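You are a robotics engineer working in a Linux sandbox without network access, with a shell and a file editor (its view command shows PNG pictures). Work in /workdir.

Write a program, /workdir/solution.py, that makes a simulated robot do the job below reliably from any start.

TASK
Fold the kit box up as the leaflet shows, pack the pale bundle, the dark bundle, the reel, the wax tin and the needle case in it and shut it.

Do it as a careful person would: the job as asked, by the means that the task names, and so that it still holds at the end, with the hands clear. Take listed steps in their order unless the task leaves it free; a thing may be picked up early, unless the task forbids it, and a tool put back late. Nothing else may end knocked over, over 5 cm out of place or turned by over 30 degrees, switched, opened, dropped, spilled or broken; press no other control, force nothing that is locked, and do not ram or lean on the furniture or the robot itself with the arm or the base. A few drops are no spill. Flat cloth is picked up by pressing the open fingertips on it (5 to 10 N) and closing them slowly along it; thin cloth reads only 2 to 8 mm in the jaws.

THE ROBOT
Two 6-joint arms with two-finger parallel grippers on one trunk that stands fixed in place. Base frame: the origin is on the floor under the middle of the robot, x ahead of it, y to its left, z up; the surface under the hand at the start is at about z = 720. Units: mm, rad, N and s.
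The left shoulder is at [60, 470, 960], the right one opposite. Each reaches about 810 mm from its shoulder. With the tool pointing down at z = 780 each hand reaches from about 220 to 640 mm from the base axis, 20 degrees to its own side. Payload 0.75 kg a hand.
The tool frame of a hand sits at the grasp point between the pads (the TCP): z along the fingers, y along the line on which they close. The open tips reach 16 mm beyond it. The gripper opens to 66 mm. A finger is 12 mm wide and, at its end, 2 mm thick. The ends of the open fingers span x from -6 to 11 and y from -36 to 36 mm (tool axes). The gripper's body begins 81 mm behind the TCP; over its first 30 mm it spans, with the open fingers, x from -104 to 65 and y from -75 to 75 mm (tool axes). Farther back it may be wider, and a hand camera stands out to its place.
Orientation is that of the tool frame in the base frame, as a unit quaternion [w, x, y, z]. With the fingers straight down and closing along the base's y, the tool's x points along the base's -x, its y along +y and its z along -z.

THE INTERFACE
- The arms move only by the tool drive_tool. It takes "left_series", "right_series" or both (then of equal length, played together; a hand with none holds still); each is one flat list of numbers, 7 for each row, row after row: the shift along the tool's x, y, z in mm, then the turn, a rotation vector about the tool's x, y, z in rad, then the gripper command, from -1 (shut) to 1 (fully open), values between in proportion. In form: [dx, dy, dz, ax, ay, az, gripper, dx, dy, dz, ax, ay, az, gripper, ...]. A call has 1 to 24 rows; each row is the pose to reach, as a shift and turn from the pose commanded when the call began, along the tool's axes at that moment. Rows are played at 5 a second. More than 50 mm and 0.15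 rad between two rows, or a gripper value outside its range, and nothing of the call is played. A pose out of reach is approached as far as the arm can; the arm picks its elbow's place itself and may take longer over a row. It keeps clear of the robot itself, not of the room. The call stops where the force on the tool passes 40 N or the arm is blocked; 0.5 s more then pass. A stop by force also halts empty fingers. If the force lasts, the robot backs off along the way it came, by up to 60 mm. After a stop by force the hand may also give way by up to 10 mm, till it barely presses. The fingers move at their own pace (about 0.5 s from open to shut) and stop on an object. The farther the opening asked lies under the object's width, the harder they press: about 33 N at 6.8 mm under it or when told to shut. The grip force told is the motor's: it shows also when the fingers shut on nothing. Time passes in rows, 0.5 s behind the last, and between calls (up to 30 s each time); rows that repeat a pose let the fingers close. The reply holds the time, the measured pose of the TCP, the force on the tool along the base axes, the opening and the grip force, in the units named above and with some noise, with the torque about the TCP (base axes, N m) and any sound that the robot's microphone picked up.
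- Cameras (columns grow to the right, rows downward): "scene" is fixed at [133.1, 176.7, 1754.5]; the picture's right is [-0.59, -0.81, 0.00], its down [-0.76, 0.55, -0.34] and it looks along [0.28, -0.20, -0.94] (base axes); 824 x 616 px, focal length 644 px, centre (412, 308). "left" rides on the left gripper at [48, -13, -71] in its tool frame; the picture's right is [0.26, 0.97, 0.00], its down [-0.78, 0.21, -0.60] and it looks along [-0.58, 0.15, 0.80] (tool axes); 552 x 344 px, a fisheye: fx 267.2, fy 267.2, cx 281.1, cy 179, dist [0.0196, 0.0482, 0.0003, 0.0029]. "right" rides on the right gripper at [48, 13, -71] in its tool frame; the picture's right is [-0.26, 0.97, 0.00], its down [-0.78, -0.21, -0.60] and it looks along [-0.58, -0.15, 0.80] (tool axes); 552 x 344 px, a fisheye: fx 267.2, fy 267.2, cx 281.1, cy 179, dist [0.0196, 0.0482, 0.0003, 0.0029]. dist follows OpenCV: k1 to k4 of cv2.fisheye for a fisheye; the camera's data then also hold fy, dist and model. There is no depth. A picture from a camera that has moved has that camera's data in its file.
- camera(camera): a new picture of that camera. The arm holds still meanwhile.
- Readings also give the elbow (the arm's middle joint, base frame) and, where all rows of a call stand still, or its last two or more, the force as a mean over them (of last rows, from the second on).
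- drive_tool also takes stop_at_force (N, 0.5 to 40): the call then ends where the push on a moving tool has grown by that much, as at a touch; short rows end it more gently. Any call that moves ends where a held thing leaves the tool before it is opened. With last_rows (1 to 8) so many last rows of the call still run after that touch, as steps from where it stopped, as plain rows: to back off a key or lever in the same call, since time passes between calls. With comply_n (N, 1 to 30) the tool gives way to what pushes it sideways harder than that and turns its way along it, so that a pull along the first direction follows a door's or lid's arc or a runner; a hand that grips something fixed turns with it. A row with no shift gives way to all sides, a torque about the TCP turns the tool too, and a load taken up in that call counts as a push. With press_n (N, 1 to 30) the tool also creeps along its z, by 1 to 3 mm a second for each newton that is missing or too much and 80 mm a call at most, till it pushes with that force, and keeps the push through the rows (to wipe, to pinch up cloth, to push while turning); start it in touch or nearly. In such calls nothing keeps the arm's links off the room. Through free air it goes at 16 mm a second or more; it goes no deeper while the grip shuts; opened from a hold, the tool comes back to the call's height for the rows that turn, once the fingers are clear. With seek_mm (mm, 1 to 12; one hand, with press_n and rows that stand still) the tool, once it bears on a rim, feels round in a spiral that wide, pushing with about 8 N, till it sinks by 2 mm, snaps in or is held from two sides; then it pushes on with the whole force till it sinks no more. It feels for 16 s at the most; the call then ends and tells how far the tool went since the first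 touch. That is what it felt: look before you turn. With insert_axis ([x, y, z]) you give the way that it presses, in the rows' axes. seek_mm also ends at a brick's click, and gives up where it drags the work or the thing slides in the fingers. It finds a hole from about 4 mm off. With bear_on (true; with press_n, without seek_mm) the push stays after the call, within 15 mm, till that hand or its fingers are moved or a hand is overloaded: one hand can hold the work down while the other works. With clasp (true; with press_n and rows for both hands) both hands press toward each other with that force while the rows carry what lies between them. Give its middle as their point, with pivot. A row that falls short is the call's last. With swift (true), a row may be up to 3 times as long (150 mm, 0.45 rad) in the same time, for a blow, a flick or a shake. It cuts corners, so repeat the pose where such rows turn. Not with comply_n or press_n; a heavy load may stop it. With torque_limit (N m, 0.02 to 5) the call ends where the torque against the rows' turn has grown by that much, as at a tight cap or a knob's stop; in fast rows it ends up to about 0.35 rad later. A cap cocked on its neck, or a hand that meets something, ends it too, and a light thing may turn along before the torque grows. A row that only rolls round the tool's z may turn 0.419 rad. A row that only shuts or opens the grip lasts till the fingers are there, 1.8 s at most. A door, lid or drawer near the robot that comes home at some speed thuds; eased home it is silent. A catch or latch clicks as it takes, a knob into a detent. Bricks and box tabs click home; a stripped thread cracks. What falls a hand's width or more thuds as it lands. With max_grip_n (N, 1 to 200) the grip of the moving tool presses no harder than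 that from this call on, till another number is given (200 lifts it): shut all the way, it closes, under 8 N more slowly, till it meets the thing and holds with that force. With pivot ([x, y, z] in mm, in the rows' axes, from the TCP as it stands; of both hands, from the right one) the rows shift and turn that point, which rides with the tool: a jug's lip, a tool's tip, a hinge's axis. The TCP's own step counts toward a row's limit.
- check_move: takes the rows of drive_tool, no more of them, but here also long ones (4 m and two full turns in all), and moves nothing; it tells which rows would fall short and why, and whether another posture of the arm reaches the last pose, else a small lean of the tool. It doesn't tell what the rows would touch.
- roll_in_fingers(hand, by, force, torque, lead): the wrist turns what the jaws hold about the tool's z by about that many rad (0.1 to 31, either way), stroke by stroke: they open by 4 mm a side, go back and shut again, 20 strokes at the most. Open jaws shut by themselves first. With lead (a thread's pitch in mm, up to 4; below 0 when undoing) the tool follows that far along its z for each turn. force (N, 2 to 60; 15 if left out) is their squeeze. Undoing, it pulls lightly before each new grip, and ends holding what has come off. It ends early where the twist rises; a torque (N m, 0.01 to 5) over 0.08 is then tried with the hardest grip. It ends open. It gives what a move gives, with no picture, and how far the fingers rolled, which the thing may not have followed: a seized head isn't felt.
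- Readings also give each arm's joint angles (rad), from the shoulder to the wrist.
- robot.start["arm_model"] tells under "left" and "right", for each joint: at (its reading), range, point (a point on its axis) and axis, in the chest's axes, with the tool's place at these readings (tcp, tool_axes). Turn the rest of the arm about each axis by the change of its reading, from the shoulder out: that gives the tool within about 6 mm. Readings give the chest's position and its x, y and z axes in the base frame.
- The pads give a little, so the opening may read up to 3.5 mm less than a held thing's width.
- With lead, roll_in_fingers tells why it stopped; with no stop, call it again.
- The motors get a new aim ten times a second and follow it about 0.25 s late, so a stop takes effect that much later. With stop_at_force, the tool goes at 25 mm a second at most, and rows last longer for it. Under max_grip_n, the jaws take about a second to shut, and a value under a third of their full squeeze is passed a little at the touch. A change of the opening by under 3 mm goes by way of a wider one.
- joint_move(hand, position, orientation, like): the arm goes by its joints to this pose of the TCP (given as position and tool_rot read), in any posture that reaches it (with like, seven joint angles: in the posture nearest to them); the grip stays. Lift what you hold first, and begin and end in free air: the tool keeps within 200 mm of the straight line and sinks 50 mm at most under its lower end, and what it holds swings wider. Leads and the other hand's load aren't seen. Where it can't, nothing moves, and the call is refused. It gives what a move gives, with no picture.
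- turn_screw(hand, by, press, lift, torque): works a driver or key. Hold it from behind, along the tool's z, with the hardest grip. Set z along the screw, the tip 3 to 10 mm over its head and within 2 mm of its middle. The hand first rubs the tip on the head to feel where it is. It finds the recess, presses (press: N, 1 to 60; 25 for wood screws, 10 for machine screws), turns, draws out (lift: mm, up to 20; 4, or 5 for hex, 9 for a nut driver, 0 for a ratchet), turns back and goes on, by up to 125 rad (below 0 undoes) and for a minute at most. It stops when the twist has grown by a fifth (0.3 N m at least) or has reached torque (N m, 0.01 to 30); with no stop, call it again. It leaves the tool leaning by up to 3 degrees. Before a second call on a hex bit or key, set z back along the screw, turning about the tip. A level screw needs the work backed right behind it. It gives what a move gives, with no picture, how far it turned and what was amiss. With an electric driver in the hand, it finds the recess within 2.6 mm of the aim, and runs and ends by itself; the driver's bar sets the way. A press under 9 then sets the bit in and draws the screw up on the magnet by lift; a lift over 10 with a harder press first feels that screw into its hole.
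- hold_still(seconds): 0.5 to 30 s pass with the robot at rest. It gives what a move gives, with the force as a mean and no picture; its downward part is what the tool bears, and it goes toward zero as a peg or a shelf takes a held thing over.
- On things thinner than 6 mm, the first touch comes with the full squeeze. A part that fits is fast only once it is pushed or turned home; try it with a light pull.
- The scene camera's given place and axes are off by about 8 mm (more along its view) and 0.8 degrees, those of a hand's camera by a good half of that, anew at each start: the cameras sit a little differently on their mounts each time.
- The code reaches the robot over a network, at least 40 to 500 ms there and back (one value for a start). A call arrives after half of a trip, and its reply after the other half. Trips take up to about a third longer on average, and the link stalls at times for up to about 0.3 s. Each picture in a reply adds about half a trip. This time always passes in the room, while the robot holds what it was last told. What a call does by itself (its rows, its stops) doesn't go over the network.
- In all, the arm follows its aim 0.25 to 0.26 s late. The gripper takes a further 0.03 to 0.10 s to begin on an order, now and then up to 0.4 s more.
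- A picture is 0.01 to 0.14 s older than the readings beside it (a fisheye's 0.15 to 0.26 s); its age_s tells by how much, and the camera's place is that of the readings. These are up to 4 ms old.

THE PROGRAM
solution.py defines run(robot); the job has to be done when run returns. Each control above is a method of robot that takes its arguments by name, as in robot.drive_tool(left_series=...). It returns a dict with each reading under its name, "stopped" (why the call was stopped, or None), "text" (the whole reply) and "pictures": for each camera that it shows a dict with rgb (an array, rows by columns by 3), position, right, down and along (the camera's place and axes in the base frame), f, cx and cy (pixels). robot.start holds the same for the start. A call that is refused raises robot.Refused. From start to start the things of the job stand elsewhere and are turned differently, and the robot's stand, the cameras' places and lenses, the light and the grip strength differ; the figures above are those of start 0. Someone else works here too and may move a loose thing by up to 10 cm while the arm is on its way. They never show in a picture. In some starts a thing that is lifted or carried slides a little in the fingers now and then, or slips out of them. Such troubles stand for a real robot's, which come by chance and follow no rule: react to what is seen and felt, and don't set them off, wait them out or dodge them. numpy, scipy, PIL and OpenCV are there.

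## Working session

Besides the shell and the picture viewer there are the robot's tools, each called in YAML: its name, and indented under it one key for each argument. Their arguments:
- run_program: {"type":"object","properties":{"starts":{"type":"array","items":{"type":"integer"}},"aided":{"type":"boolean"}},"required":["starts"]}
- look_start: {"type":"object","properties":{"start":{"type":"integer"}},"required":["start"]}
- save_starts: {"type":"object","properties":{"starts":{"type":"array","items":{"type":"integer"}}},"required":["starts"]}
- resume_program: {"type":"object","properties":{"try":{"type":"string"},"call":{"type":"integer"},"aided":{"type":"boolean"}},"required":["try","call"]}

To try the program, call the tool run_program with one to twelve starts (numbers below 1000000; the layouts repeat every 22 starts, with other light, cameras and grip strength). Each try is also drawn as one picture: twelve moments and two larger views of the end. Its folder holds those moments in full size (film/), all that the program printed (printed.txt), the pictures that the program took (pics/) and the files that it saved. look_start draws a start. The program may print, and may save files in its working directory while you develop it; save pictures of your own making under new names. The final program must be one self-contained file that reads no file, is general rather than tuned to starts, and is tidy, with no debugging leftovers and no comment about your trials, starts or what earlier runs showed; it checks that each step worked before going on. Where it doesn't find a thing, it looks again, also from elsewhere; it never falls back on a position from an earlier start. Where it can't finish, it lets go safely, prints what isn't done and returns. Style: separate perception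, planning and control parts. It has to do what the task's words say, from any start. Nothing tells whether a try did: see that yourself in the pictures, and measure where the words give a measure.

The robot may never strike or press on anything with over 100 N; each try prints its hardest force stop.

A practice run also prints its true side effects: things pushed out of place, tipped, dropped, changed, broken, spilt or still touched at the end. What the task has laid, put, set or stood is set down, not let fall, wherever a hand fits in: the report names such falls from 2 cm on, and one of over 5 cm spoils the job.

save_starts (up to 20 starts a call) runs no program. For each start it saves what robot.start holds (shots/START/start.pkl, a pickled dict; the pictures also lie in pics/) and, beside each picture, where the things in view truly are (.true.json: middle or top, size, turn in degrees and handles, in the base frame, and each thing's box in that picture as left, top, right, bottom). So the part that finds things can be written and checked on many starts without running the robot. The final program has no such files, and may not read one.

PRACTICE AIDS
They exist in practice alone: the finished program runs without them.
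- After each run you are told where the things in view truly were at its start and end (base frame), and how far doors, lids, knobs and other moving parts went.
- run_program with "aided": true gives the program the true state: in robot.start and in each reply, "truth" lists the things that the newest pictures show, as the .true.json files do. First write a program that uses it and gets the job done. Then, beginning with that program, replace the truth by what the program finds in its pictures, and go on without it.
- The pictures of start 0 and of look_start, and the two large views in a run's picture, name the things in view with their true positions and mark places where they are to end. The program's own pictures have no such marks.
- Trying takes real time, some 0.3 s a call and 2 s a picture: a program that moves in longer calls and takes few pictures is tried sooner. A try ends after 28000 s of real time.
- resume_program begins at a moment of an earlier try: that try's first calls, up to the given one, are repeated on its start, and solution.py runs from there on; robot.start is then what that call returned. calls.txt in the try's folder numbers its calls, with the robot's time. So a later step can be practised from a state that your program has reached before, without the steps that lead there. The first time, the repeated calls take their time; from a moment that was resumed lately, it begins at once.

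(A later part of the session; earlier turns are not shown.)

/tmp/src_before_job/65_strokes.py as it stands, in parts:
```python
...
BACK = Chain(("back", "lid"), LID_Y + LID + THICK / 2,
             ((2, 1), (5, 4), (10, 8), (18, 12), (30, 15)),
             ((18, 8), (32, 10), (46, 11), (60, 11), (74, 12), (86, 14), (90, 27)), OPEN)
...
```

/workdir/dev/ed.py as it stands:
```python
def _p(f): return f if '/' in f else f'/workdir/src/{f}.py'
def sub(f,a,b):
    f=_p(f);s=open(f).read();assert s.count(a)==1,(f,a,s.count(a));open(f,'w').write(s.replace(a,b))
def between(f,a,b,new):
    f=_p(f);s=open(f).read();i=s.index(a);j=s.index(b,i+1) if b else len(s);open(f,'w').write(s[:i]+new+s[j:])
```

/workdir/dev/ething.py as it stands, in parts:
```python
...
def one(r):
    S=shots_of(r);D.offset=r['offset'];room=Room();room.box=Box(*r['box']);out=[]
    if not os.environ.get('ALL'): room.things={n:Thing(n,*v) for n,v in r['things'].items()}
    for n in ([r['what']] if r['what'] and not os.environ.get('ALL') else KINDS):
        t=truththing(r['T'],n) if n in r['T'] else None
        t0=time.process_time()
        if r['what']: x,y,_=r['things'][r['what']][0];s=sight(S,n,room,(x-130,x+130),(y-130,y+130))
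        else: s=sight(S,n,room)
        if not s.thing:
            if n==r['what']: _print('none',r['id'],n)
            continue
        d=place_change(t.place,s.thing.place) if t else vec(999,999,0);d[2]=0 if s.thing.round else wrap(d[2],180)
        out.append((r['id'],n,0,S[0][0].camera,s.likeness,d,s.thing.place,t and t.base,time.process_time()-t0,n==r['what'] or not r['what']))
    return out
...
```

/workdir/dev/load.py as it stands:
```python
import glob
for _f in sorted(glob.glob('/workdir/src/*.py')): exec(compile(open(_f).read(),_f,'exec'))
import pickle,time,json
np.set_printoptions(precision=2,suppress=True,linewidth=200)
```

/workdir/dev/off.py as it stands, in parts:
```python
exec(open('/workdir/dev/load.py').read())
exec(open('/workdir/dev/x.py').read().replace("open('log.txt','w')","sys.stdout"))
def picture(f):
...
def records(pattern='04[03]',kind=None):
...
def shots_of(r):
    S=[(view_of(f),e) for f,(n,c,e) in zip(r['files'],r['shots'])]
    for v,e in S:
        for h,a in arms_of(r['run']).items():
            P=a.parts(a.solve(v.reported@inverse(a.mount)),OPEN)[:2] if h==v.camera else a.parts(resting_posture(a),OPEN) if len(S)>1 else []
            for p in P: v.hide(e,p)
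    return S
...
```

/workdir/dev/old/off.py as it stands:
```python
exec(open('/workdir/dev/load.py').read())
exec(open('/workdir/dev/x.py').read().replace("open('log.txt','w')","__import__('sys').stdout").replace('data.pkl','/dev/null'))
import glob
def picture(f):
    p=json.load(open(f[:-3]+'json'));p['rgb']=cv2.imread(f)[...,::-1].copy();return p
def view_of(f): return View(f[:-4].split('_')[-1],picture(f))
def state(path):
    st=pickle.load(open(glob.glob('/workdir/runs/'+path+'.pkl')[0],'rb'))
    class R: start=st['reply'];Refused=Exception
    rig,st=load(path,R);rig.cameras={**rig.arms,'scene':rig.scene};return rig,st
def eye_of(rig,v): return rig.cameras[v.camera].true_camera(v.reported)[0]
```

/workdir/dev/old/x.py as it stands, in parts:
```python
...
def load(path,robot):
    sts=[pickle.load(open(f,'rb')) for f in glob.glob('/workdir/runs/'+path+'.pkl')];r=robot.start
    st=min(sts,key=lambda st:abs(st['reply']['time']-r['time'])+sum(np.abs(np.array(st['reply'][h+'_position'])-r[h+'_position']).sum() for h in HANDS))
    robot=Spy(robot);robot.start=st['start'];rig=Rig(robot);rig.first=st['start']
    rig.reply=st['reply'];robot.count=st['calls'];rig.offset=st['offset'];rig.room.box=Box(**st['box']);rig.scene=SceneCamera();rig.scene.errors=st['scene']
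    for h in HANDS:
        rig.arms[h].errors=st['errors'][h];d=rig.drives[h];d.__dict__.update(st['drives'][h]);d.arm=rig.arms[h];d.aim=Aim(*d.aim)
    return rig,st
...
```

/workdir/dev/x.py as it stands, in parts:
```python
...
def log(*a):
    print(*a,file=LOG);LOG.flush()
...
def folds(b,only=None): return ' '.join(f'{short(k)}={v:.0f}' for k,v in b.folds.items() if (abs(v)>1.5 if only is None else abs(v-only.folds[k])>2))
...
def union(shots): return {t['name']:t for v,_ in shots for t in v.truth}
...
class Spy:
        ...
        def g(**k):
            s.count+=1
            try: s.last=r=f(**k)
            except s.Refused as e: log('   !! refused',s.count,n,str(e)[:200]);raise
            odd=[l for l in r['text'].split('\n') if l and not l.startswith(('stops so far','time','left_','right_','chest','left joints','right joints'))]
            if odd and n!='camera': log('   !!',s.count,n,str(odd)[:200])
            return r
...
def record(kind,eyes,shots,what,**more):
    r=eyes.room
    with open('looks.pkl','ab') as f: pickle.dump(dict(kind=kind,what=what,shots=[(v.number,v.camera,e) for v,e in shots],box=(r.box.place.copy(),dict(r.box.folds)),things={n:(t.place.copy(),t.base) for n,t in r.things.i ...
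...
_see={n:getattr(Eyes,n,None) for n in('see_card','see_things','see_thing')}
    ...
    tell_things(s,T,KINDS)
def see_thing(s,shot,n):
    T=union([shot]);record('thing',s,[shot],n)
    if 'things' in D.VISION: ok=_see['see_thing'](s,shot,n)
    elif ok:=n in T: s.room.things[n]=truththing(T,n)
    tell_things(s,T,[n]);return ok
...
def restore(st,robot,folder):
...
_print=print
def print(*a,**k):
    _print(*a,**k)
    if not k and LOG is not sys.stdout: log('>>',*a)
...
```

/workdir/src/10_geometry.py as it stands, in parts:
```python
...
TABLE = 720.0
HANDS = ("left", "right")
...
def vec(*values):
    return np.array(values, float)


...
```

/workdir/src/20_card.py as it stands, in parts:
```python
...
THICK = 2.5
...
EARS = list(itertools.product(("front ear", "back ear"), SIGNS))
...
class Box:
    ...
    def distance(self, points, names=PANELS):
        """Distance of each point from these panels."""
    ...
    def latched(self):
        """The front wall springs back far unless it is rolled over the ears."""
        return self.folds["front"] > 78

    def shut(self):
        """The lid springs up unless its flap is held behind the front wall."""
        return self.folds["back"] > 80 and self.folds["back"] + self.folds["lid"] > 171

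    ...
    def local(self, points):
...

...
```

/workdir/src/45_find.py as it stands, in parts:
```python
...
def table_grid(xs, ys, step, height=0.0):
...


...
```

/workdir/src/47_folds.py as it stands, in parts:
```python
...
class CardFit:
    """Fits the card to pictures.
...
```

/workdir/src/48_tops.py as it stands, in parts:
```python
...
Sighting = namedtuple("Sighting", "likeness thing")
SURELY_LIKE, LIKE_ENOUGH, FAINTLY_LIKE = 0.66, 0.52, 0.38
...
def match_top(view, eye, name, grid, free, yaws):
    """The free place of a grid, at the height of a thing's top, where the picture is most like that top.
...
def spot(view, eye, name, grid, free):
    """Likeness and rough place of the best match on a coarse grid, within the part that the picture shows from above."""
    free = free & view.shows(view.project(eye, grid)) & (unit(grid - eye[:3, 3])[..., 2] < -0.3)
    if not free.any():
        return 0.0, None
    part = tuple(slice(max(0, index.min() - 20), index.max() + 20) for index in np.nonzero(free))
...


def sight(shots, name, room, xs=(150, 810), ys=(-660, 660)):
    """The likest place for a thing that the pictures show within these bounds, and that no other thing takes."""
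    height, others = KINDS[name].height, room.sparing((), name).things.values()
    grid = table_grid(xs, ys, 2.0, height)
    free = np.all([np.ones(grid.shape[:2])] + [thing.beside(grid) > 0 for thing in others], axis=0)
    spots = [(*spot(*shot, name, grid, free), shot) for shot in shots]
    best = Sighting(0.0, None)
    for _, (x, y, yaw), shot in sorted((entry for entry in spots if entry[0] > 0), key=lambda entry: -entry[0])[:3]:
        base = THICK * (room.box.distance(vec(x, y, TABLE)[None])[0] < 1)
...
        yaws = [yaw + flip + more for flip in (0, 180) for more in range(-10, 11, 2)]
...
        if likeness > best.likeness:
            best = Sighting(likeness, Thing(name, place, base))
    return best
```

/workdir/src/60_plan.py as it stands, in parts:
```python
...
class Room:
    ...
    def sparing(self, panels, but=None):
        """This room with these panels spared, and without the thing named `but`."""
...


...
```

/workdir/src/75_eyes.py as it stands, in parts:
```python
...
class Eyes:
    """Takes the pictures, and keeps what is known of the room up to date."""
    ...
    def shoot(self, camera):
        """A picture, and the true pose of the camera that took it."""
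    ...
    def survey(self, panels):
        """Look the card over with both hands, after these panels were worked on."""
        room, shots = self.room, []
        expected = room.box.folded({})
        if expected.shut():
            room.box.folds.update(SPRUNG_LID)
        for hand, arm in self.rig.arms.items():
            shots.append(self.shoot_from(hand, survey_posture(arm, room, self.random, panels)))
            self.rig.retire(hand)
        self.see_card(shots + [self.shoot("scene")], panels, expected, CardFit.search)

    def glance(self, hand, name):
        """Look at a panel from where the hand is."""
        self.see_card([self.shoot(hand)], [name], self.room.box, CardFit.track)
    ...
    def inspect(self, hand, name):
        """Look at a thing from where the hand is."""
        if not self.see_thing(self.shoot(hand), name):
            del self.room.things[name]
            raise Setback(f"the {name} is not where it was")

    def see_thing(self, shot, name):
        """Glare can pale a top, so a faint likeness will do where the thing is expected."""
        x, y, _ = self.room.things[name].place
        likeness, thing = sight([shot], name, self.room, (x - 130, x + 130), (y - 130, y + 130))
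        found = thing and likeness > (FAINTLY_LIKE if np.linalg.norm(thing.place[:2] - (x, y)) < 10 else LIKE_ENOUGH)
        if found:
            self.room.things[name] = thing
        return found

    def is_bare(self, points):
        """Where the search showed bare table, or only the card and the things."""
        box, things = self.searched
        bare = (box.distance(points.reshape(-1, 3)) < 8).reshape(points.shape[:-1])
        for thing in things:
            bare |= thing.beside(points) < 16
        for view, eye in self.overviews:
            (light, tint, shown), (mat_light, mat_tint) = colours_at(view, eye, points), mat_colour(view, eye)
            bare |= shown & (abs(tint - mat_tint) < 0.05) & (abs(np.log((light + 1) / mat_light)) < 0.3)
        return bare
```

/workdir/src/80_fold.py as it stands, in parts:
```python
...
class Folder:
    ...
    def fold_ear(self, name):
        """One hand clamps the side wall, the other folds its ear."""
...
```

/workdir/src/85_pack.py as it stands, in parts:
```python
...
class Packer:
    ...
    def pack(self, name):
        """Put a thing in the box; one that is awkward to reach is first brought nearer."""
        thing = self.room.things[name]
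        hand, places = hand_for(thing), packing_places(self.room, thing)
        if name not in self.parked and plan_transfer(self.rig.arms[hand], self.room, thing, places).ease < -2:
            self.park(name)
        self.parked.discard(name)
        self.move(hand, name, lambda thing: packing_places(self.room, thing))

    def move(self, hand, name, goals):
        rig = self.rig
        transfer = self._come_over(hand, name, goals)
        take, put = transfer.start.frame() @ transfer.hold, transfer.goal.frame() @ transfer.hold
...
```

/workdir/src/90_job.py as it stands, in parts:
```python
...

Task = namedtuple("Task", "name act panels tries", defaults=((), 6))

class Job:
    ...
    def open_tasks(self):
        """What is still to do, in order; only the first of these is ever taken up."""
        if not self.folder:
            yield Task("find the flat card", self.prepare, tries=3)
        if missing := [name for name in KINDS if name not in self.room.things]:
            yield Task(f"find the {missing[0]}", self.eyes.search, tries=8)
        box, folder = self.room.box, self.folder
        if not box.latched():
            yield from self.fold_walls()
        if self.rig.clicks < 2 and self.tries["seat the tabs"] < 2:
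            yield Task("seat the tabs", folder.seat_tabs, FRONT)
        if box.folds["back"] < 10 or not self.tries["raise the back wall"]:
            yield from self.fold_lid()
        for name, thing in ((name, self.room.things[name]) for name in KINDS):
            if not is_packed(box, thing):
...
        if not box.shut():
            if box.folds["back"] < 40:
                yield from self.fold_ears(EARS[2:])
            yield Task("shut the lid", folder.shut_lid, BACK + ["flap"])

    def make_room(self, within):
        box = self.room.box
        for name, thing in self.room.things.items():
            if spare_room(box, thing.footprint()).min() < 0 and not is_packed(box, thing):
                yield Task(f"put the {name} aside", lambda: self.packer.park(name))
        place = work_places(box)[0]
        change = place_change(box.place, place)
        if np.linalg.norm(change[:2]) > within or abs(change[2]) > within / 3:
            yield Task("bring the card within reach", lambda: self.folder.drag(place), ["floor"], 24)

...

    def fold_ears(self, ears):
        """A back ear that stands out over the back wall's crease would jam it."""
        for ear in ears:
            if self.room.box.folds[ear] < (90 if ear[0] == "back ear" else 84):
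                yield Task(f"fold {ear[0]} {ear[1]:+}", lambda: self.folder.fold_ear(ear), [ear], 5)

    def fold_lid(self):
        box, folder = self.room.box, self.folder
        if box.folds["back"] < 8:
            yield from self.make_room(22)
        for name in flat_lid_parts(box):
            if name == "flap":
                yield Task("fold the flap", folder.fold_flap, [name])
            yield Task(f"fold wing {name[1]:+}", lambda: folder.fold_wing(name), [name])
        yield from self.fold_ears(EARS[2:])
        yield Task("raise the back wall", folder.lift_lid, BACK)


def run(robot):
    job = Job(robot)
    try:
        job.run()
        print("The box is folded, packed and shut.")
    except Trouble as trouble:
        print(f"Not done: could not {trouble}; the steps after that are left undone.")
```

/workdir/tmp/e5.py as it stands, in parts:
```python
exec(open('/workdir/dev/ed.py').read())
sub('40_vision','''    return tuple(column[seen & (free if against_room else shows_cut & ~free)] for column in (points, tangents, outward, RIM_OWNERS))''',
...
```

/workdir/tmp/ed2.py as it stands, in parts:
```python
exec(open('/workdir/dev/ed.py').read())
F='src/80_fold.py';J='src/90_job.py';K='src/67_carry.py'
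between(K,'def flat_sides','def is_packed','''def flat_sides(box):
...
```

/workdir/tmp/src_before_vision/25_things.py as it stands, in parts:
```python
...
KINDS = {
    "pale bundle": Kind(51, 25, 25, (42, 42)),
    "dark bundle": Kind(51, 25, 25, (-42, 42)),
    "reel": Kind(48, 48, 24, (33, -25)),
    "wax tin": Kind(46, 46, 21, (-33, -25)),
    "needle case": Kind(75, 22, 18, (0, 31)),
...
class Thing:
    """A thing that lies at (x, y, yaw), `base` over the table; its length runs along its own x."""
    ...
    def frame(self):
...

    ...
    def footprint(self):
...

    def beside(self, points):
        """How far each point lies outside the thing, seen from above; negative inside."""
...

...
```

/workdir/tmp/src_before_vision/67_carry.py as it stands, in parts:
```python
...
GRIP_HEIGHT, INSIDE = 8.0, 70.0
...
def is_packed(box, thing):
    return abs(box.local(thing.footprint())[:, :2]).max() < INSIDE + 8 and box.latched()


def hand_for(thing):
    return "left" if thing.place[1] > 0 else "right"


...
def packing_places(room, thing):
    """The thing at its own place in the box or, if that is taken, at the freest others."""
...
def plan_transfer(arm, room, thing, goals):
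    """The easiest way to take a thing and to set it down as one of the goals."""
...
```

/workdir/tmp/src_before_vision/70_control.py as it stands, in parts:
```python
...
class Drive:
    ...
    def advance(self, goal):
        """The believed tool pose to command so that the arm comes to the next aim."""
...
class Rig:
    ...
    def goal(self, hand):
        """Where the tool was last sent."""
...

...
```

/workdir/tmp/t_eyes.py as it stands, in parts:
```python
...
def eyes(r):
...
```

```bash
cd /workdir; cat > tmp/e6.py <<'E'
exec(open('/workdir/dev/ed.py').read())
sub('48_tops','''    return match_top(view, eye, name, grid[part], free[part], range(0, 360, 15))''',
'''    return match_top(view, eye, name, grid[part], free[part], range(0, 360, 10 if KINDS[name].length > 60 else 15))''')
between('48_tops','def sight(',None,'''def sight(shots, name, room):
    """The likest place for a thing that no other thing takes: near its last place if it has one, else anywhere."""
    height, others, last = KINDS[name].height, room.sparing((), name).things.values(), room.things.get(name)
    bounds = [(middle - 130, middle + 130) for middle in last.place[:2]] if last else ((150, 810), (-660, 660))
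    grid = table_grid(*bounds, 2.0, height)
    free = np.all([np.ones(grid.shape[:2])] + [thing.beside(grid) > 0 for thing in others], axis=0)
    spots = sorted(((*spot(*shot, name, grid, free), shot) for shot in shots), key=lambda entry: -entry[0])[:3]
    guesses = [(place, shot) for likeness, place, shot in spots if likeness > 0] + [(last.place, shot) for shot in shots if last]
    best = Sighting(0.0, None)
    for (x, y, yaw), shot in guesses:
        base = THICK * (room.box.distance(vec(x, y, TABLE)[None])[0] < 1)
        near = table_grid((x - 58, x + 58), (y - 58, y + 58), 0.75, base + height)
        yaws = [yaw + flip + more for flip in (0, 180) for more in range(-10, 11, 2)]
        likeness, place = match_top(*shot, name, near, np.linalg.norm(near[..., :2] - (x, y), axis=2) < 22, yaws)
        if likeness > best.likeness:
            best = Sighting(likeness, Thing(name, place, base))
    return best
''')
between('75_eyes','    def see_thing(self, shot, name):','    def is_bare','''    def see_thing(self, shots, name):
        """Glare can pale a top, so a faint likeness will do where the thing is expected."""
        last, (likeness, thing) = self.room.things[name], sight(shots, name, self.room)
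        found = thing and likeness > (FAINTLY_LIKE if np.linalg.norm((thing.place - last.place)[:2]) < 10 else LIKE_ENOUGH)
        if found:
            self.room.things[name] = thing
        return found

''')
sub('75_eyes','self.see_thing(self.shoot(hand), name)','self.see_thing([self.shoot(hand)], name)')
sub('75_eyes','''        """Look the card over with both hands, after these panels were worked on."""''','''        """Look the card and what is packed over with both hands, after these panels were worked on."""''')
sub('75_eyes','''panels, expected, CardFit.search)
''','''panels, expected, CardFit.search)
        for name in [name for name, thing in room.things.items() if is_packed(room.box, thing) and not room.box.shut()]:
            self.see_thing(shots, name)
''')
sub('67_carry','''def hand_for(''','''def blocks_lid(box, thing):
    """Whether a packed thing lies where a wing or the flap has to come down."""
    x, y, _ = box.local(thing.footprint()).T
    return max(abs(x).max(), -y.min()) > INSIDE + 4


def hand_for(''')
sub('90_job','''                yield Task(f"pack the {name}", lambda: self.packer.pack(name), tries=8)
        if not box.shut():
            if box.folds["back"] < 40:
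                yield from self.fold_ears(EARS[2:])
            yield Task("shut the lid", folder.shut_lid, BACK + ["flap"])
''','''                yield Task(f"pack the {name}", lambda: self.packer.pack(name), tries=8)
        if not box.shut():
            yield from self.shut_box()
''')
between('90_job','    def fold_ears(self, ears):','    def fold_lid','''    def fold_ears(self, ears, slack=0):
        """A back ear that stands out over the back wall's crease would jam it."""
        for ear in ears:
            if self.room.box.folds[ear] + slack < (90 if ear[0] == "back ear" else 84):
                yield Task(f"fold {ear[0]} {ear[1]:+}", lambda: self.folder.fold_ear(ear), [ear], 5)

''')
sub('90_job','''        yield Task("raise the back wall", folder.lift_lid, BACK)
''','''        yield Task("raise the back wall", folder.lift_lid, BACK)

    def shut_box(self):
        box = self.room.box
        if box.folds["back"] < 40:
            yield from self.fold_ears(EARS[2:], slack=4)
        for name, thing in self.room.things.items():
            if blocks_lid(box, thing) and self.tries[f"move the {name} off the wall"] < 3:
                yield Task(f"move the {name} off the wall", lambda: self.packer.stow(name))
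        yield Task("shut the lid", self.folder.shut_lid, BACK + ["flap"])
''')
sub('85_pack','''        self.parked.discard(name)
        self.move(hand, name, lambda thing: packing_places(self.room, thing))
''','''        self.parked.discard(name)
        self.stow(name)

    def stow(self, name):
        self.move(hand_for(self.room.things[name]), name, lambda thing: packing_places(self.room, thing))
''')
sub('/workdir/dev/x.py','''def see_thing(s,shot,n):
    T=union([shot]);record('thing',s,[shot],n)''','''def see_thing(s,shot,n):
    T=union(shot);record('thing',s,shot,n)''')
sub('/workdir/dev/ething.py','''x,y,_=r['things'][r['what']][0];s=sight(S,n,room,(x-130,x+130),(y-130,y+130))
        else: s=sight(S,n,room)''','''s=sight(S,n,room)
        else: s=sight(S,n,room.sparing((),n))''')
E
cp -r src tmp/src_046; python3 tmp/e6.py; python3 dev/unused.py | head -3
cat > tmp/t_stow.py <<'E'
import os;os.environ['OMP_NUM_THREADS']=os.environ['OPENBLAS_NUM_THREADS']='1'
exec(open('/workdir/dev/off.py').read());cv2.setNumThreads(1)
R=[r for r in records('046','card') if r['id'].startswith('046.331')]
class Rb: Refused=Exception
for r,f in ((R[-7],'1039'),(R[-6],'1095'),(R[-4],'1196')):
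    f=f'/workdir/runs/046_start331/st_{f}.pkl';st=pickle.load(open(f,'rb'));Rb.start=st['start'];job=restore(st,Rb,os.path.dirname(f));room=job.room;S=shots_of(r)[:2]
    for n in KINDS:
        s=sight(S,n,room);_print(n,round(float(s.likeness),2),room.box.local(vec(*s.thing.place[:2],0))[:2],s.thing.place[2],is_packed(room.box,s.thing),blocks_lid(room.box,s.thing),abs(room.box.local(s.thing.footprint())).max(0)[:2]);room.things[n]=s.thing
    t=room.things['dark bundle'];G=packing_places(room,t);_print([g.place for g in G[::2]],next(job.open_tasks()).name)
    for h in HANDS:
        tr=plan_transfer(job.rig.arms[h],room,t,G);_print(h,tr.ease,tr.hold is not None and (np.degrees(np.arccos(-tr.hold[2,2])),tr.width,tr.goal.place))
E
(time python3 tmp/t_stow.py) 2>&1 | grep -v '^$' &
cat runs/04[56]_*/log.txt | grep -o "thing [a-z ]* \[.*local \[.*" | sed 's/\[[^]]*\]//; s/ [0-9.]* *| TRUE \[[^]]*\]//' | python3 -c "
import sys,re,collections,numpy as np
D=collections.defaultdict(list)
for l in sys.stdin: D[l.split()[1]].append([abs(float(v)) for v in re.findall(r'local \[(.*)\]',l)[0].split()])
for k,v in D.items(): print(k,len(v),np.min(v,0),np.max(v,0))"
python3 - <<'E'
import glob,collections,re
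D=collections.defaultdict(list)
for f in sorted(glob.glob('/workdir/runs/04[356]_*/log.txt')):
    n=0
    for l in open(f):
        if l.startswith('=='): t=re.match(r'== (.*) \d+ t=',l)[1];n=0
        if 'glance' in l: n+=1
        if l.startswith('##') and n: D[t].append(n);n=0
for k,v in D.items(): print(k,''.join(map(str,v)))
E
grep -n "CATCHES" -B1 -A22 src/65_strokes.py | head -60; wait
```

```text
twice []
longest 130 0
['# Geometry', "# The card: its panels as they lie flat (x across, y toward the lid, origin under the floor's middle)", '# The things to pack, and the leaflet', '# The arms: kinematics, and how the true arm differs from its readings', '# Perception: pictures and edges', '# Perception: calibration against the flat card', '# Perception: finding the card and the leaflet', '# Perception: where the card lies and how far its panels are folded', '# Perception: the things, known by their tops', '# Planning: ways through the room', "# Planning: the hands' poses and strokes on the card", '# Planning: where things go, and how they are carried there', '# Control: driving the arms', '# Control: looking', '# Control: folding', '# Control: moving the things', '# The job: look, do the first step that is not done, and look again']
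pale 49 [35.7 29.2] [41.1 43.3]
dark 50 [ 7.5 29. ] [ 39.5 319.6]
reel 40 [27.5 19.8] [35.5 30.7]
wax 39 [28.5 19.7] [37.5 30.5]
needle 23 [ 0. 26.] [ 2.  32.1]
fold side +1 21111221211111111112111311211111111
fold side -1 33222532112222122221222621362222213
raise the front wall 22222122211122122122212122222212212
fold wing -1 55555122255555311213533233322263321266514336323
fold wing +1 111111111111111112111121211111111
fold the flap 111111121111211211211121111111111
93-Catch = namedtuple("Catch", "preload sideways")
94:CATCHES = [Catch(12, 0), Catch(15, 0), Catch(15, 2), Catch(15, -2), Catch(13, 3.5), Catch(13, -3.5)]
95-
96-
97-def fork_step(style, crease, point, push=NO_PUSH, opening=OPEN, pace=7):
98-    """The open hand, tilted outward a little, with the tip of its outer pad on `point`."""
99-    tool = finger_pose(style, -crease.ray(90 - FORK_TILT), crease.ray(-FORK_TILT), point, opening / 2)
100-    return Step(tool, push, opening, pace)
101-
102-
103-def hook_step(style, crease, edge, gap, height, push=NO_PUSH):
104-    """The outer pad stands `gap` outside a panel's edge, its tip `height` over the table."""
105-    return fork_step(style, crease, vec(*edge[:2], TABLE + height) + gap * crease.out, push, pace=4)
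106-
107-
108-def lift_steps(style, crease, catch):
109-    """The outer pad carries a panel's edge up by friction; a push along the edge offsets the arm's own."""
110-    return [fork_step(style, crease, crease.at(angle, crease.reach) - THICK / 2 * crease.ray(angle + 90),
111-                      crease.moment(angle) / crease.reach * crease.ray(angle + 90) + catch.sideways * crease.along
112-                      - catch.preload * (1 - angle / 100) * crease.ray(angle)) for angle in np.linspace(0, LIFT, 5)[1:]]
113-
114-
115-def sweep_step(style, crease, angle):
116-    """The outer pad holds the panel at this angle: first by its edge, later by its face."""
pale bundle 0.85 [43.5 42.4] 456.0 True False [58.1 68.8]
dark bundle 0.82 [-57.4   8.5] 300.0 False True [79.8 35.8]
reel 0.95 [ 34.2 -29. ] 204.0 True False [58.2 52.9]
wax tin 0.68 [-29.3 -32.5] 372.62929204395533 True False [52.3 55.5]
needle case 0.75 [ 1.5 27.7] 271.62929204395533 True False [13.1 65.4]
[array([345.8,  -4.2,  90.7]), array([349.8,  -4.1,  90.7]), array([341.8,  -4.2,  90.7]), array([345.7,  -0.2,  90.7]), array([345.8,  -8.2,  90.7])] pack the dark bundle
left -12.015516691528797 (np.float64(25.000000000097884), 25, array([349.8,  -4.1, 270.7]))
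right -14.564381773900323 (np.float64(25.000000000097884), 25, array([349.8,  -4.1,  90.7]))
pale bundle 0.81 [43.5 42.5] 456.0 True False [58.2 68.9]
dark bundle 0.82 [-56.5   6.9] 300.0 False True [79.  34.2]
reel 0.96 [ 35.2 -30. ] 203.4001570279561 True False [59.2 53.9]
wax tin 0.74 [-29.3 -34. ] 192.4001570279561 True False [52.3 57. ]
needle case 0.7 [ 2.3 27. ] 270.0 True False [13.5 64.5]
[array([349.9,  -6.2,  90.4]), array([353.9,  -6.2,  90.4]), array([345.9,  -6.3,  90.4]), array([349.9,  -2.2,  90.4]), array([350. , -10.2,  90.4])] pack the dark bundle
left -24.3287166851689 (np.float64(15.00000000019885), 25, array([349.9,  -2.2,  90.4]))
right -17.095407204836047 (np.float64(35.000000000046825), 25, array([353.9,  -6.2, 270.4]))
pale bundle 0.81 [43.5 41.7] 456.0 True False [58.3 68.2]
dark bundle 0.82 [-57.1   6.8] 300.0 False True [79.6 34.1]
reel 0.96 [ 35.  -30.5] 203.0 True False [59.  54.4]
wax tin 0.75 [-29.8 -34.3] 193.0 True False [52.8 57.2]
needle case 0.69 [ 2.3 27. ] 270.0 True False [13.3 64.5]
[array([357.8, -11. ,  90.1]), array([361.8, -11. ,  90.1]), array([353.8, -11. ,  90.1]), array([357.8,  -7. ,  90.1]), array([357.9, -15. ,  90.1])] pack the dark bundle
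left -25.1627284612776 (np.float64(15.00000000019885), 25, array([357.8,  -7. , 270.1]))
right -17.153117107089287 (np.float64(15.00000000019885), 25, array([361.8, -11. , 270.1]))
real	1m8.510s
user	1m6.205s
sys	0m0.208s
```

```bash
cd /workdir; cat > tmp/e7.py <<'E'
exec(open('/workdir/dev/ed.py').read())
sub('67_carry','return abs(box.local(thing.footprint())[:, :2]).max() < INSIDE + 8 and box.latched()','return abs(box.local(thing.frame()[:3, 3])[:2]).max() < INSIDE + 2 and box.latched()')
sub('90_job','defaults=((), 6))','defaults=((), 8))')
sub('90_job','self.eyes.search, tries=8)','self.eyes.search)')
sub('90_job','self.packer.pack(name), tries=8)','self.packer.pack(name))')
sub('90_job','["floor"], 24)','["floor"], 30)')
E
python3 tmp/e7.py
for d in runs/046_*; do echo $d $(stat -c %y $(ls $d/pics/*.png | head -1) $d/st_0000.pkl $d/log.txt $d/film.png | cut -c12-19); done
(RUNS=046 timeout 500 python3 dev/ething.py thing 2 >/dev/null 2>&1; python3 - <<'E'
import pickle,numpy as np
O=pickle.load(open('/workdir/tmp/ething.pkl','rb'))
for n in {o[1] for o in O}: print(n,np.sort([round(100*float(o[4])) for o in O if o[1]==n]))
print([(o[0],round(float(o[4]),2)) for o in O if o[0].startswith('046.345')])
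E
)
```

```text
runs/046_start331 00:00:00 04:11:23 05:54:05 00:00:00
runs/046_start332 00:00:00 04:10:43 05:32:59 00:00:00
runs/046_start334 00:00:00 04:11:26 05:30:58 00:00:00
runs/046_start335 00:00:00 04:10:08 05:57:29 00:00:00
runs/046_start337 00:00:00 04:10:43 05:25:27 00:00:00
runs/046_start338 00:00:00 04:10:09 05:33:25 00:00:00
runs/046_start340 00:00:00 04:10:08 05:26:11 00:00:00
runs/046_start341 00:00:00 04:11:26 05:31:35 00:00:00
runs/046_start343 00:00:00 04:10:41 05:26:58 00:00:00
runs/046_start345 00:00:00 04:11:19 05:41:49 00:00:00
runs/046_start348 00:00:00 04:10:08 05:34:55 00:00:00
runs/046_start349 00:00:00 04:10:44 05:29:43 00:00:00
reel [86 87 89 89 90 91 91 92 92 92 93 93 94 94 95]
pale bundle [72 75 77 77 78 81 82 82 83 83 83 83 85 85 85 85 87]
needle case [66 66 66 67 68 68 68 73 75 75 76 76 77 79 79 80 80]
wax tin [69 73 75 76 77 78 78 79 79 81 82 83 85 87]
dark bundle [67 76 77 77 79 79 82 83 84 85 86 86 86 87 88 89 89 90]
[('046.345.1', 0.85), ('046.345.30', 0.85), ('046.345.32', 0.89), ('046.345.34', 0.95), ('046.345.36', 0.81), ('046.345.38', 0.68), ('046.345.42', 0.67), ('046.345.46', 0.66), ('046.345.50', 0.68)]
```

```bash
cd /workdir; for n in 036 037 038 039 040 041 042 043 044 045; do c=$(ls -d runs/${n}_* | wc -l); d=$(ls -d runs/${n}_* | head -1); echo $d n=$c first $(find $d -type f -newermt 2020-01-01 \( -name 'st_*' -o -name log.txt \) -printf '%TH:%TM\n' | sort | sed -n '1p;$p' | tr '\n' ' ') $(head -1 $d/log.txt | cut -c1-90) '|' $(tail -1 $d/calls.txt | cut -c1-40); done; ls -l --time-style=+%H:%M dev/e1[5-9].py dev/e2*.py; head -5 runs/046_start337/log.txt | cut -c1-100; ls -l --time-style=+%H:%M:%S runs/046_start335/st_* | awk '{print $6,$7}' | sed 's/runs.*st_//' | tail -8; grep '^==' runs/046_start335/log.txt | tail -8
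```

```text
runs/036_start13 n=1 first 18:41 18:41 (15, 45) | 885 1233.0 s camera
runs/037_start13 n=1 first 18:46 18:46 (15, 45) | 887 1232.7 s camera
runs/038_start13 n=1 first 19:09 19:09 ## resumed t=1046 call 729 [391.5 -67.7 -2.2] front=89 ridge=90 inner=89 sL=91 feL=90 beL | 911 1274.4 s camera
runs/039_start13 n=1 first 19:20 19:20 (0, 45) [[ 0. 1. -0.2] | 899 1272.1 s camera
runs/040_start110 n=12 first 19:57 20:51 == find the flat card 1 t=0 #0 | 956 1852.7 s camera
runs/041_start119 n=1 first 21:27 21:27 resumed /workdir/runs/040_start119/st_0163.pkl 283.6 283.7 | 188 316.2 s camera
runs/042_start119 n=1 first 21:33 21:33 resumed /workdir/runs/040_start119/st_0163.pkl 283.6 283.7 | 248 376.9 s drive_tool
runs/043_start133 n=12 first 22:10 23:01 == find the flat card 1 t=0 #0 | 960 1710.2 s camera
runs/044_start157 n=9 first 00:03 23:49 == find 0 t=0 #0 | 735 997.9 s drive_tool
runs/045_start308 n=12 first 02:15 03:36 == find the flat card 1 t=0 #0 | 1184 2271.9 s camera
-rw-r--r-- 1 agent agent  113 02:12 dev/e20.py
-rw-r--r-- 1 agent agent   68 04:02 dev/e21.py
-rw-r--r-- 1 agent agent 3973 23:42 dev/e22.py
== find the flat card 1 t=0 #0
good [14, 14, 2] [ 0.6  0.2  0.2 -1.2  1.4  1.3 -0.7  0.4 -0.7 -0.  -0.4  0.1  0.7 -0.3 -4.7 -0.1  0
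leaflet [ 653.3 -217.2] 440
== find the pale bundle 1 t=139 #96
  thing pale bundle [719.8 313.   96. ] 0.0
05:45:35 1221.pkl
05:46:47 1244.pkl
05:47:52 1265.pkl
05:48:38 1278.pkl
05:50:14 1306.pkl
05:51:51 1330.pkl
05:53:08 1352.pkl
05:54:14 1371.pkl
== pack the pale bundle 1 t=2777 #1221
== pack the dark bundle 1 t=2831 #1244
== pack the reel 1 t=2878 #1265
== find the reel 1 t=2912 #1278
== pack the reel 2 t=2967 #1306
== pack the wax tin 1 t=3044 #1330
== pack the needle case 1 t=3096 #1352
== shut the lid 1 t=3141 #1371ls: cannot access 'dev/e1[5-9].py': No such file or directory
```

```bash
cd /workdir; cat dev/dry.py | cut -c1-220 | head -40; cat > tmp/t_stow2.py <<'E'
import os;os.environ['OMP_NUM_THREADS']=os.environ['OPENBLAS_NUM_THREADS']='1'
exec(open('/workdir/dev/off.py').read());cv2.setNumThreads(1)
R=[r for r in records('046','card') if r['id'].startswith('046.331')]
class Rb: Refused=Exception
for r,f in ((R[-8],'1005'),(R[-7],'1039')):
    f=f'/workdir/runs/046_start331/st_{f}.pkl';st=pickle.load(open(f,'rb'));Rb.start=st['start'];job=restore(st,Rb,os.path.dirname(f));room=job.room
    _print('before',next(job.open_tasks()).name)
S=shots_of(r);it=iter(S);E=job.eyes;E.shoot_from=lambda *a:next(it);E.shoot=lambda *a:next(it);job.rig.retire=lambda h:None
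Eyes.see_card,Eyes.see_thing=_see['see_card'],_see['see_thing']
E.survey(EARS[2:3]);_print('after',next(job.open_tasks()).name,folds(room.box))
job.rig.play=lambda aims,**o:[job.rig.drives[h].advance(g) for h,a in aims.items() for g in a];job.rig.settle=lambda *a:None;E.inspect=lambda *a:None;job.packer._check_grip=lambda *a:None
next(job.open_tasks()).act();_print('then',next(job.open_tasks()).name,room.box.local(room.things['dark bundle'].frame()[:3,3]))
E
(time python3 tmp/t_stow2.py) 2>&1 | tail -12 & (time timeout 560 python3 dev/dry.py 17) 2>&1 | tail -22 | cut -c1-160; wait
```

```text
# dry run: python3 dev/dry.py LAYOUT... ; follows the aims exactly and reports margins
exec(open('/workdir/dev/off.py').read())
V='-v' in sys.argv;W={};rows=[0,0]
def play(self,aims,**o):
    n=max(map(len,aims.values()));rows[0]+=n;rows[1]+=1;c=callers()
    for k in range(n):
        for h,s in aims.items(): d=self.drives[h];d.command=d.advance(s[min(k,len(s)-1)])
        if k%2 and k<n-1: continue
        for h in aims:
            b=self.body(h);a=self.arms[h];q=self.drives[h].aim.joints;m=np.minimum(q-a.LOW,a.HIGH-q)
            for key,v in (('m'+h[0],(round(float(m.min()),2),int(m.argmin()))),('hands',round(gap_between(b,self.body(other(h))).min())),('room'+h[0],round(self.room.clearance(b[36:]).min()))):
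                W[key]=min(W.get(key,v),v)
            if '-w' in sys.argv and (g:=self.room.clearance(b[36:])).min()<5: _print('   low',h,c[:3],36+g.argmin(),g.min().round(),self.room.box.local(b[36+g.argmin(),:3]))
            if 'travel' in c and self.room.box: v=round(self.room.sparing(PANELS).finger_clearance(b[:36]).min());W['trav']=min(W.get('trav',v),v)
Rig.play=play;Rig.joints=lambda s,h:s.drives[h].aim.joints;Rig.anchor=lambda s,h:None
Packer._check_grip=lambda *a:None
def shoot(s,c): return (c,None)
Eyes.shoot=shoot;save=lambda j:None
def calibrate(s):
    s.room.box=truthbox(T);s.room.leaflet=find_leaflet(leaflet_foot(scene,scene.reported))
    if '-c' in sys.argv:
      for h,arm in s.rig.arms.items():
        s.shoot_from(h,survey_posture(arm,s.room,s.random))
        for q in calibration_postures(arm,s.room,s.rig.joints(h),s.random): s.rig.travel(h,q)
        s.rig.retire(h)
Eyes.calibrate=calibrate
def see_card(s,shots,p,e,m):
    s.room.box.folds.update(e.folds)
    if len(shots)==1: s.room.box.folds[p[0]]=16
    elif p[0][0]=='side': s.room.box.folds.update(dict.fromkeys(p[1:],-25))
    elif p[0]=='front' and s.room.box.latched(): s.rig.clicks+=1
Eyes.see_card=see_card
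Eyes.see_things=lambda s,sh:s.room.things.update({n:truththing(T,n) for n in KINDS if n not in s.room.things})
Eyes.see_thing=lambda *a:True
_bare=Eyes.is_bare
def is_bare(s,P):
    s.overviews=[(scene,scene.reported)];l,t,sh=colours_at(scene,scene.reported,P)
    return _bare(s,P)|(l<.8*mat_colour(scene,scene.reported)[0])&(abs(P[...,1]+390)>10)&(P[...,1]>-390)
Eyes.is_bare=is_bare
def attempt(s,name,act,*a):
  File "/workdir/src/75_eyes.py", line 103, in search
    self.see_leaflet(self.overviews)
    ~~~~~~~~~~~~~~~~^^^^^^^^^^^^^^^^
  File "/workdir/src/75_eyes.py", line 67, in see_leaflet
    self.room.leaflet = find_leaflet(np.concatenate([leaflet_foot(*shot) for shot in shots])) or self.room.leaflet
                                                     ~~~~~~~~~~~~^^^^^^^
  File "/workdir/src/45_find.py", line 44, in leaflet_foot
    grid, (mat_light, mat_tint) = table_grid((500, 860), (-520, 480), 4), mat_colour(view, eye)
                                                                          ~~~~~~~~~~^^^^^^^^^^^
  File "/workdir/src/45_find.py", line 19, in mat_colour
    light, tint, shown = colours_at(view, eye, table_grid((250, 750), (-550, 550), 10))
                         ~~~~~~~~~~^^^^^^^^^^^^^^^^^^^^^^^^^^^^^^^^^^^^^^^^^^^^^^^^^^^^
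  File "/workdir/src/45_find.py", line 12, in colours_at
    pixels = view.project(eye, points)
             ^^^^^^^^^^^^
AttributeError: 'str' object has no attribute 'project'

t=35

real	0m2.042s
user	0m1.813s
sys	0m0.121s
before shut the lid
before shut the lid
after move the dark bundle off the wall front=90 ridge=90 inner=90 back=19 flap=53 sL=90 feL=90 beL=91 wL=95 sR=90 feR=90 beR=103 wR=95
    right ease -15 lean 25 width 25 [330.8 -37.8 300. ] -> [349.8  -4.   90.7]
then shut the lid [-38.   42.    2.5]

real	0m29.206s
user	0m28.103s
sys	0m0.155s
```

```bash
cd /workdir; sed -i 's/^Eyes.see_thing=lambda \*a:True/Eyes.see_thing=Eyes.see_leaflet=lambda *a:True/' dev/dry.py; (time timeout 560 python3 dev/dry.py 17) 2>&1 | tail -14 | cut -c1-140
cat > final.sh <<'E'
#!/bin/bash
cd /workdir; python3 - <<'P'
import glob
open('solution.py','w').write('\n\n\n'.join(open(f).read().strip('\n') for f in sorted(glob.glob('src/*.py')))+'\n')
P
python3 -m py_compile solution.py; wc solution.py
E
chmod +x final.sh; ./final.sh; grep -n -i -E "truth|pickle|open\(|start [0-9]|trial|debug|log\(" solution.py | grep -v np.log; grep -c "print(" solution.py; python3 -c "import solution; print(solution.run)"; tail -22 solution.py; cp solution.py tmp/final_047.py
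```

```text
    team 37/38 gap 77 cpu 6
    left ease 7 lean 0 width 25 [388. 296.  90.] -> [418.  82. 450.]
    left ease 10 lean 0 width 25 [461. 298. 226.] -> [342.  82. 450.]
    right ease 8 lean 15 width 48 [ 382. -398.   80.] -> [413.  19. 585.]
    right ease -1 lean 25 width 46 [ 694. -339.   20.] -> [343.  15. 360.]
    right ease 33 lean 15 width 22 [ 584. -345.  -53.] -> [ 424. -446.  120.]
    right ease -4 lean 25 width 22 [ 424. -446.  120.] -> [380.  71. 450.]
shut the lid               {'ml': (0.34, 1), 'hands': 77, 'rooml': 21, 'trav': 45, 'mr': (0.36, 1), 'roomr': -30} t=1396 cpu 2 BAD
DONE t=0
t=1409

real	2m45.501s
user	2m42.979s
sys	0m0.140s
  2520  14843 127202 solution.py
973:                    while (score := self.score(trial := self.within_ranges(state + sign * size * move))) > best:
974:                        state, best = trial, score
981:        trials, axes = [state], [FOLD_AXES[name] for name in names]
984:            trials.append(state.copy())
985:            trials[-1][axes] = folds
986:        return sorted(trials, key=self.score, reverse=True)
7
<function run at 0x7ffa707a0400>
                yield Task("fold the flap", folder.fold_flap, [name])
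            yield Task(f"fold wing {name[1]:+}", lambda: folder.fold_wing(name), [name])
        yield from self.fold_ears(EARS[2:])
        yield Task("raise the back wall", folder.lift_lid, BACK)

    def shut_box(self):
        box = self.room.box
        if box.folds["back"] < 40:
            yield from self.fold_ears(EARS[2:], slack=4)
        for name, thing in self.room.things.items():
            if blocks_lid(box, thing) and self.tries[f"move the {name} off the wall"] < 3:
                yield Task(f"move the {name} off the wall", lambda: self.packer.stow(name))
        yield Task("shut the lid", self.folder.shut_lid, BACK + ["flap"])


def run(robot):
    job = Job(robot)
    try:
        job.run()
        print("The box is folded, packed and shut.")
    except Trouble as trouble:
        print(f"Not done: could not {trouble}; the steps after that are left undone.")
```

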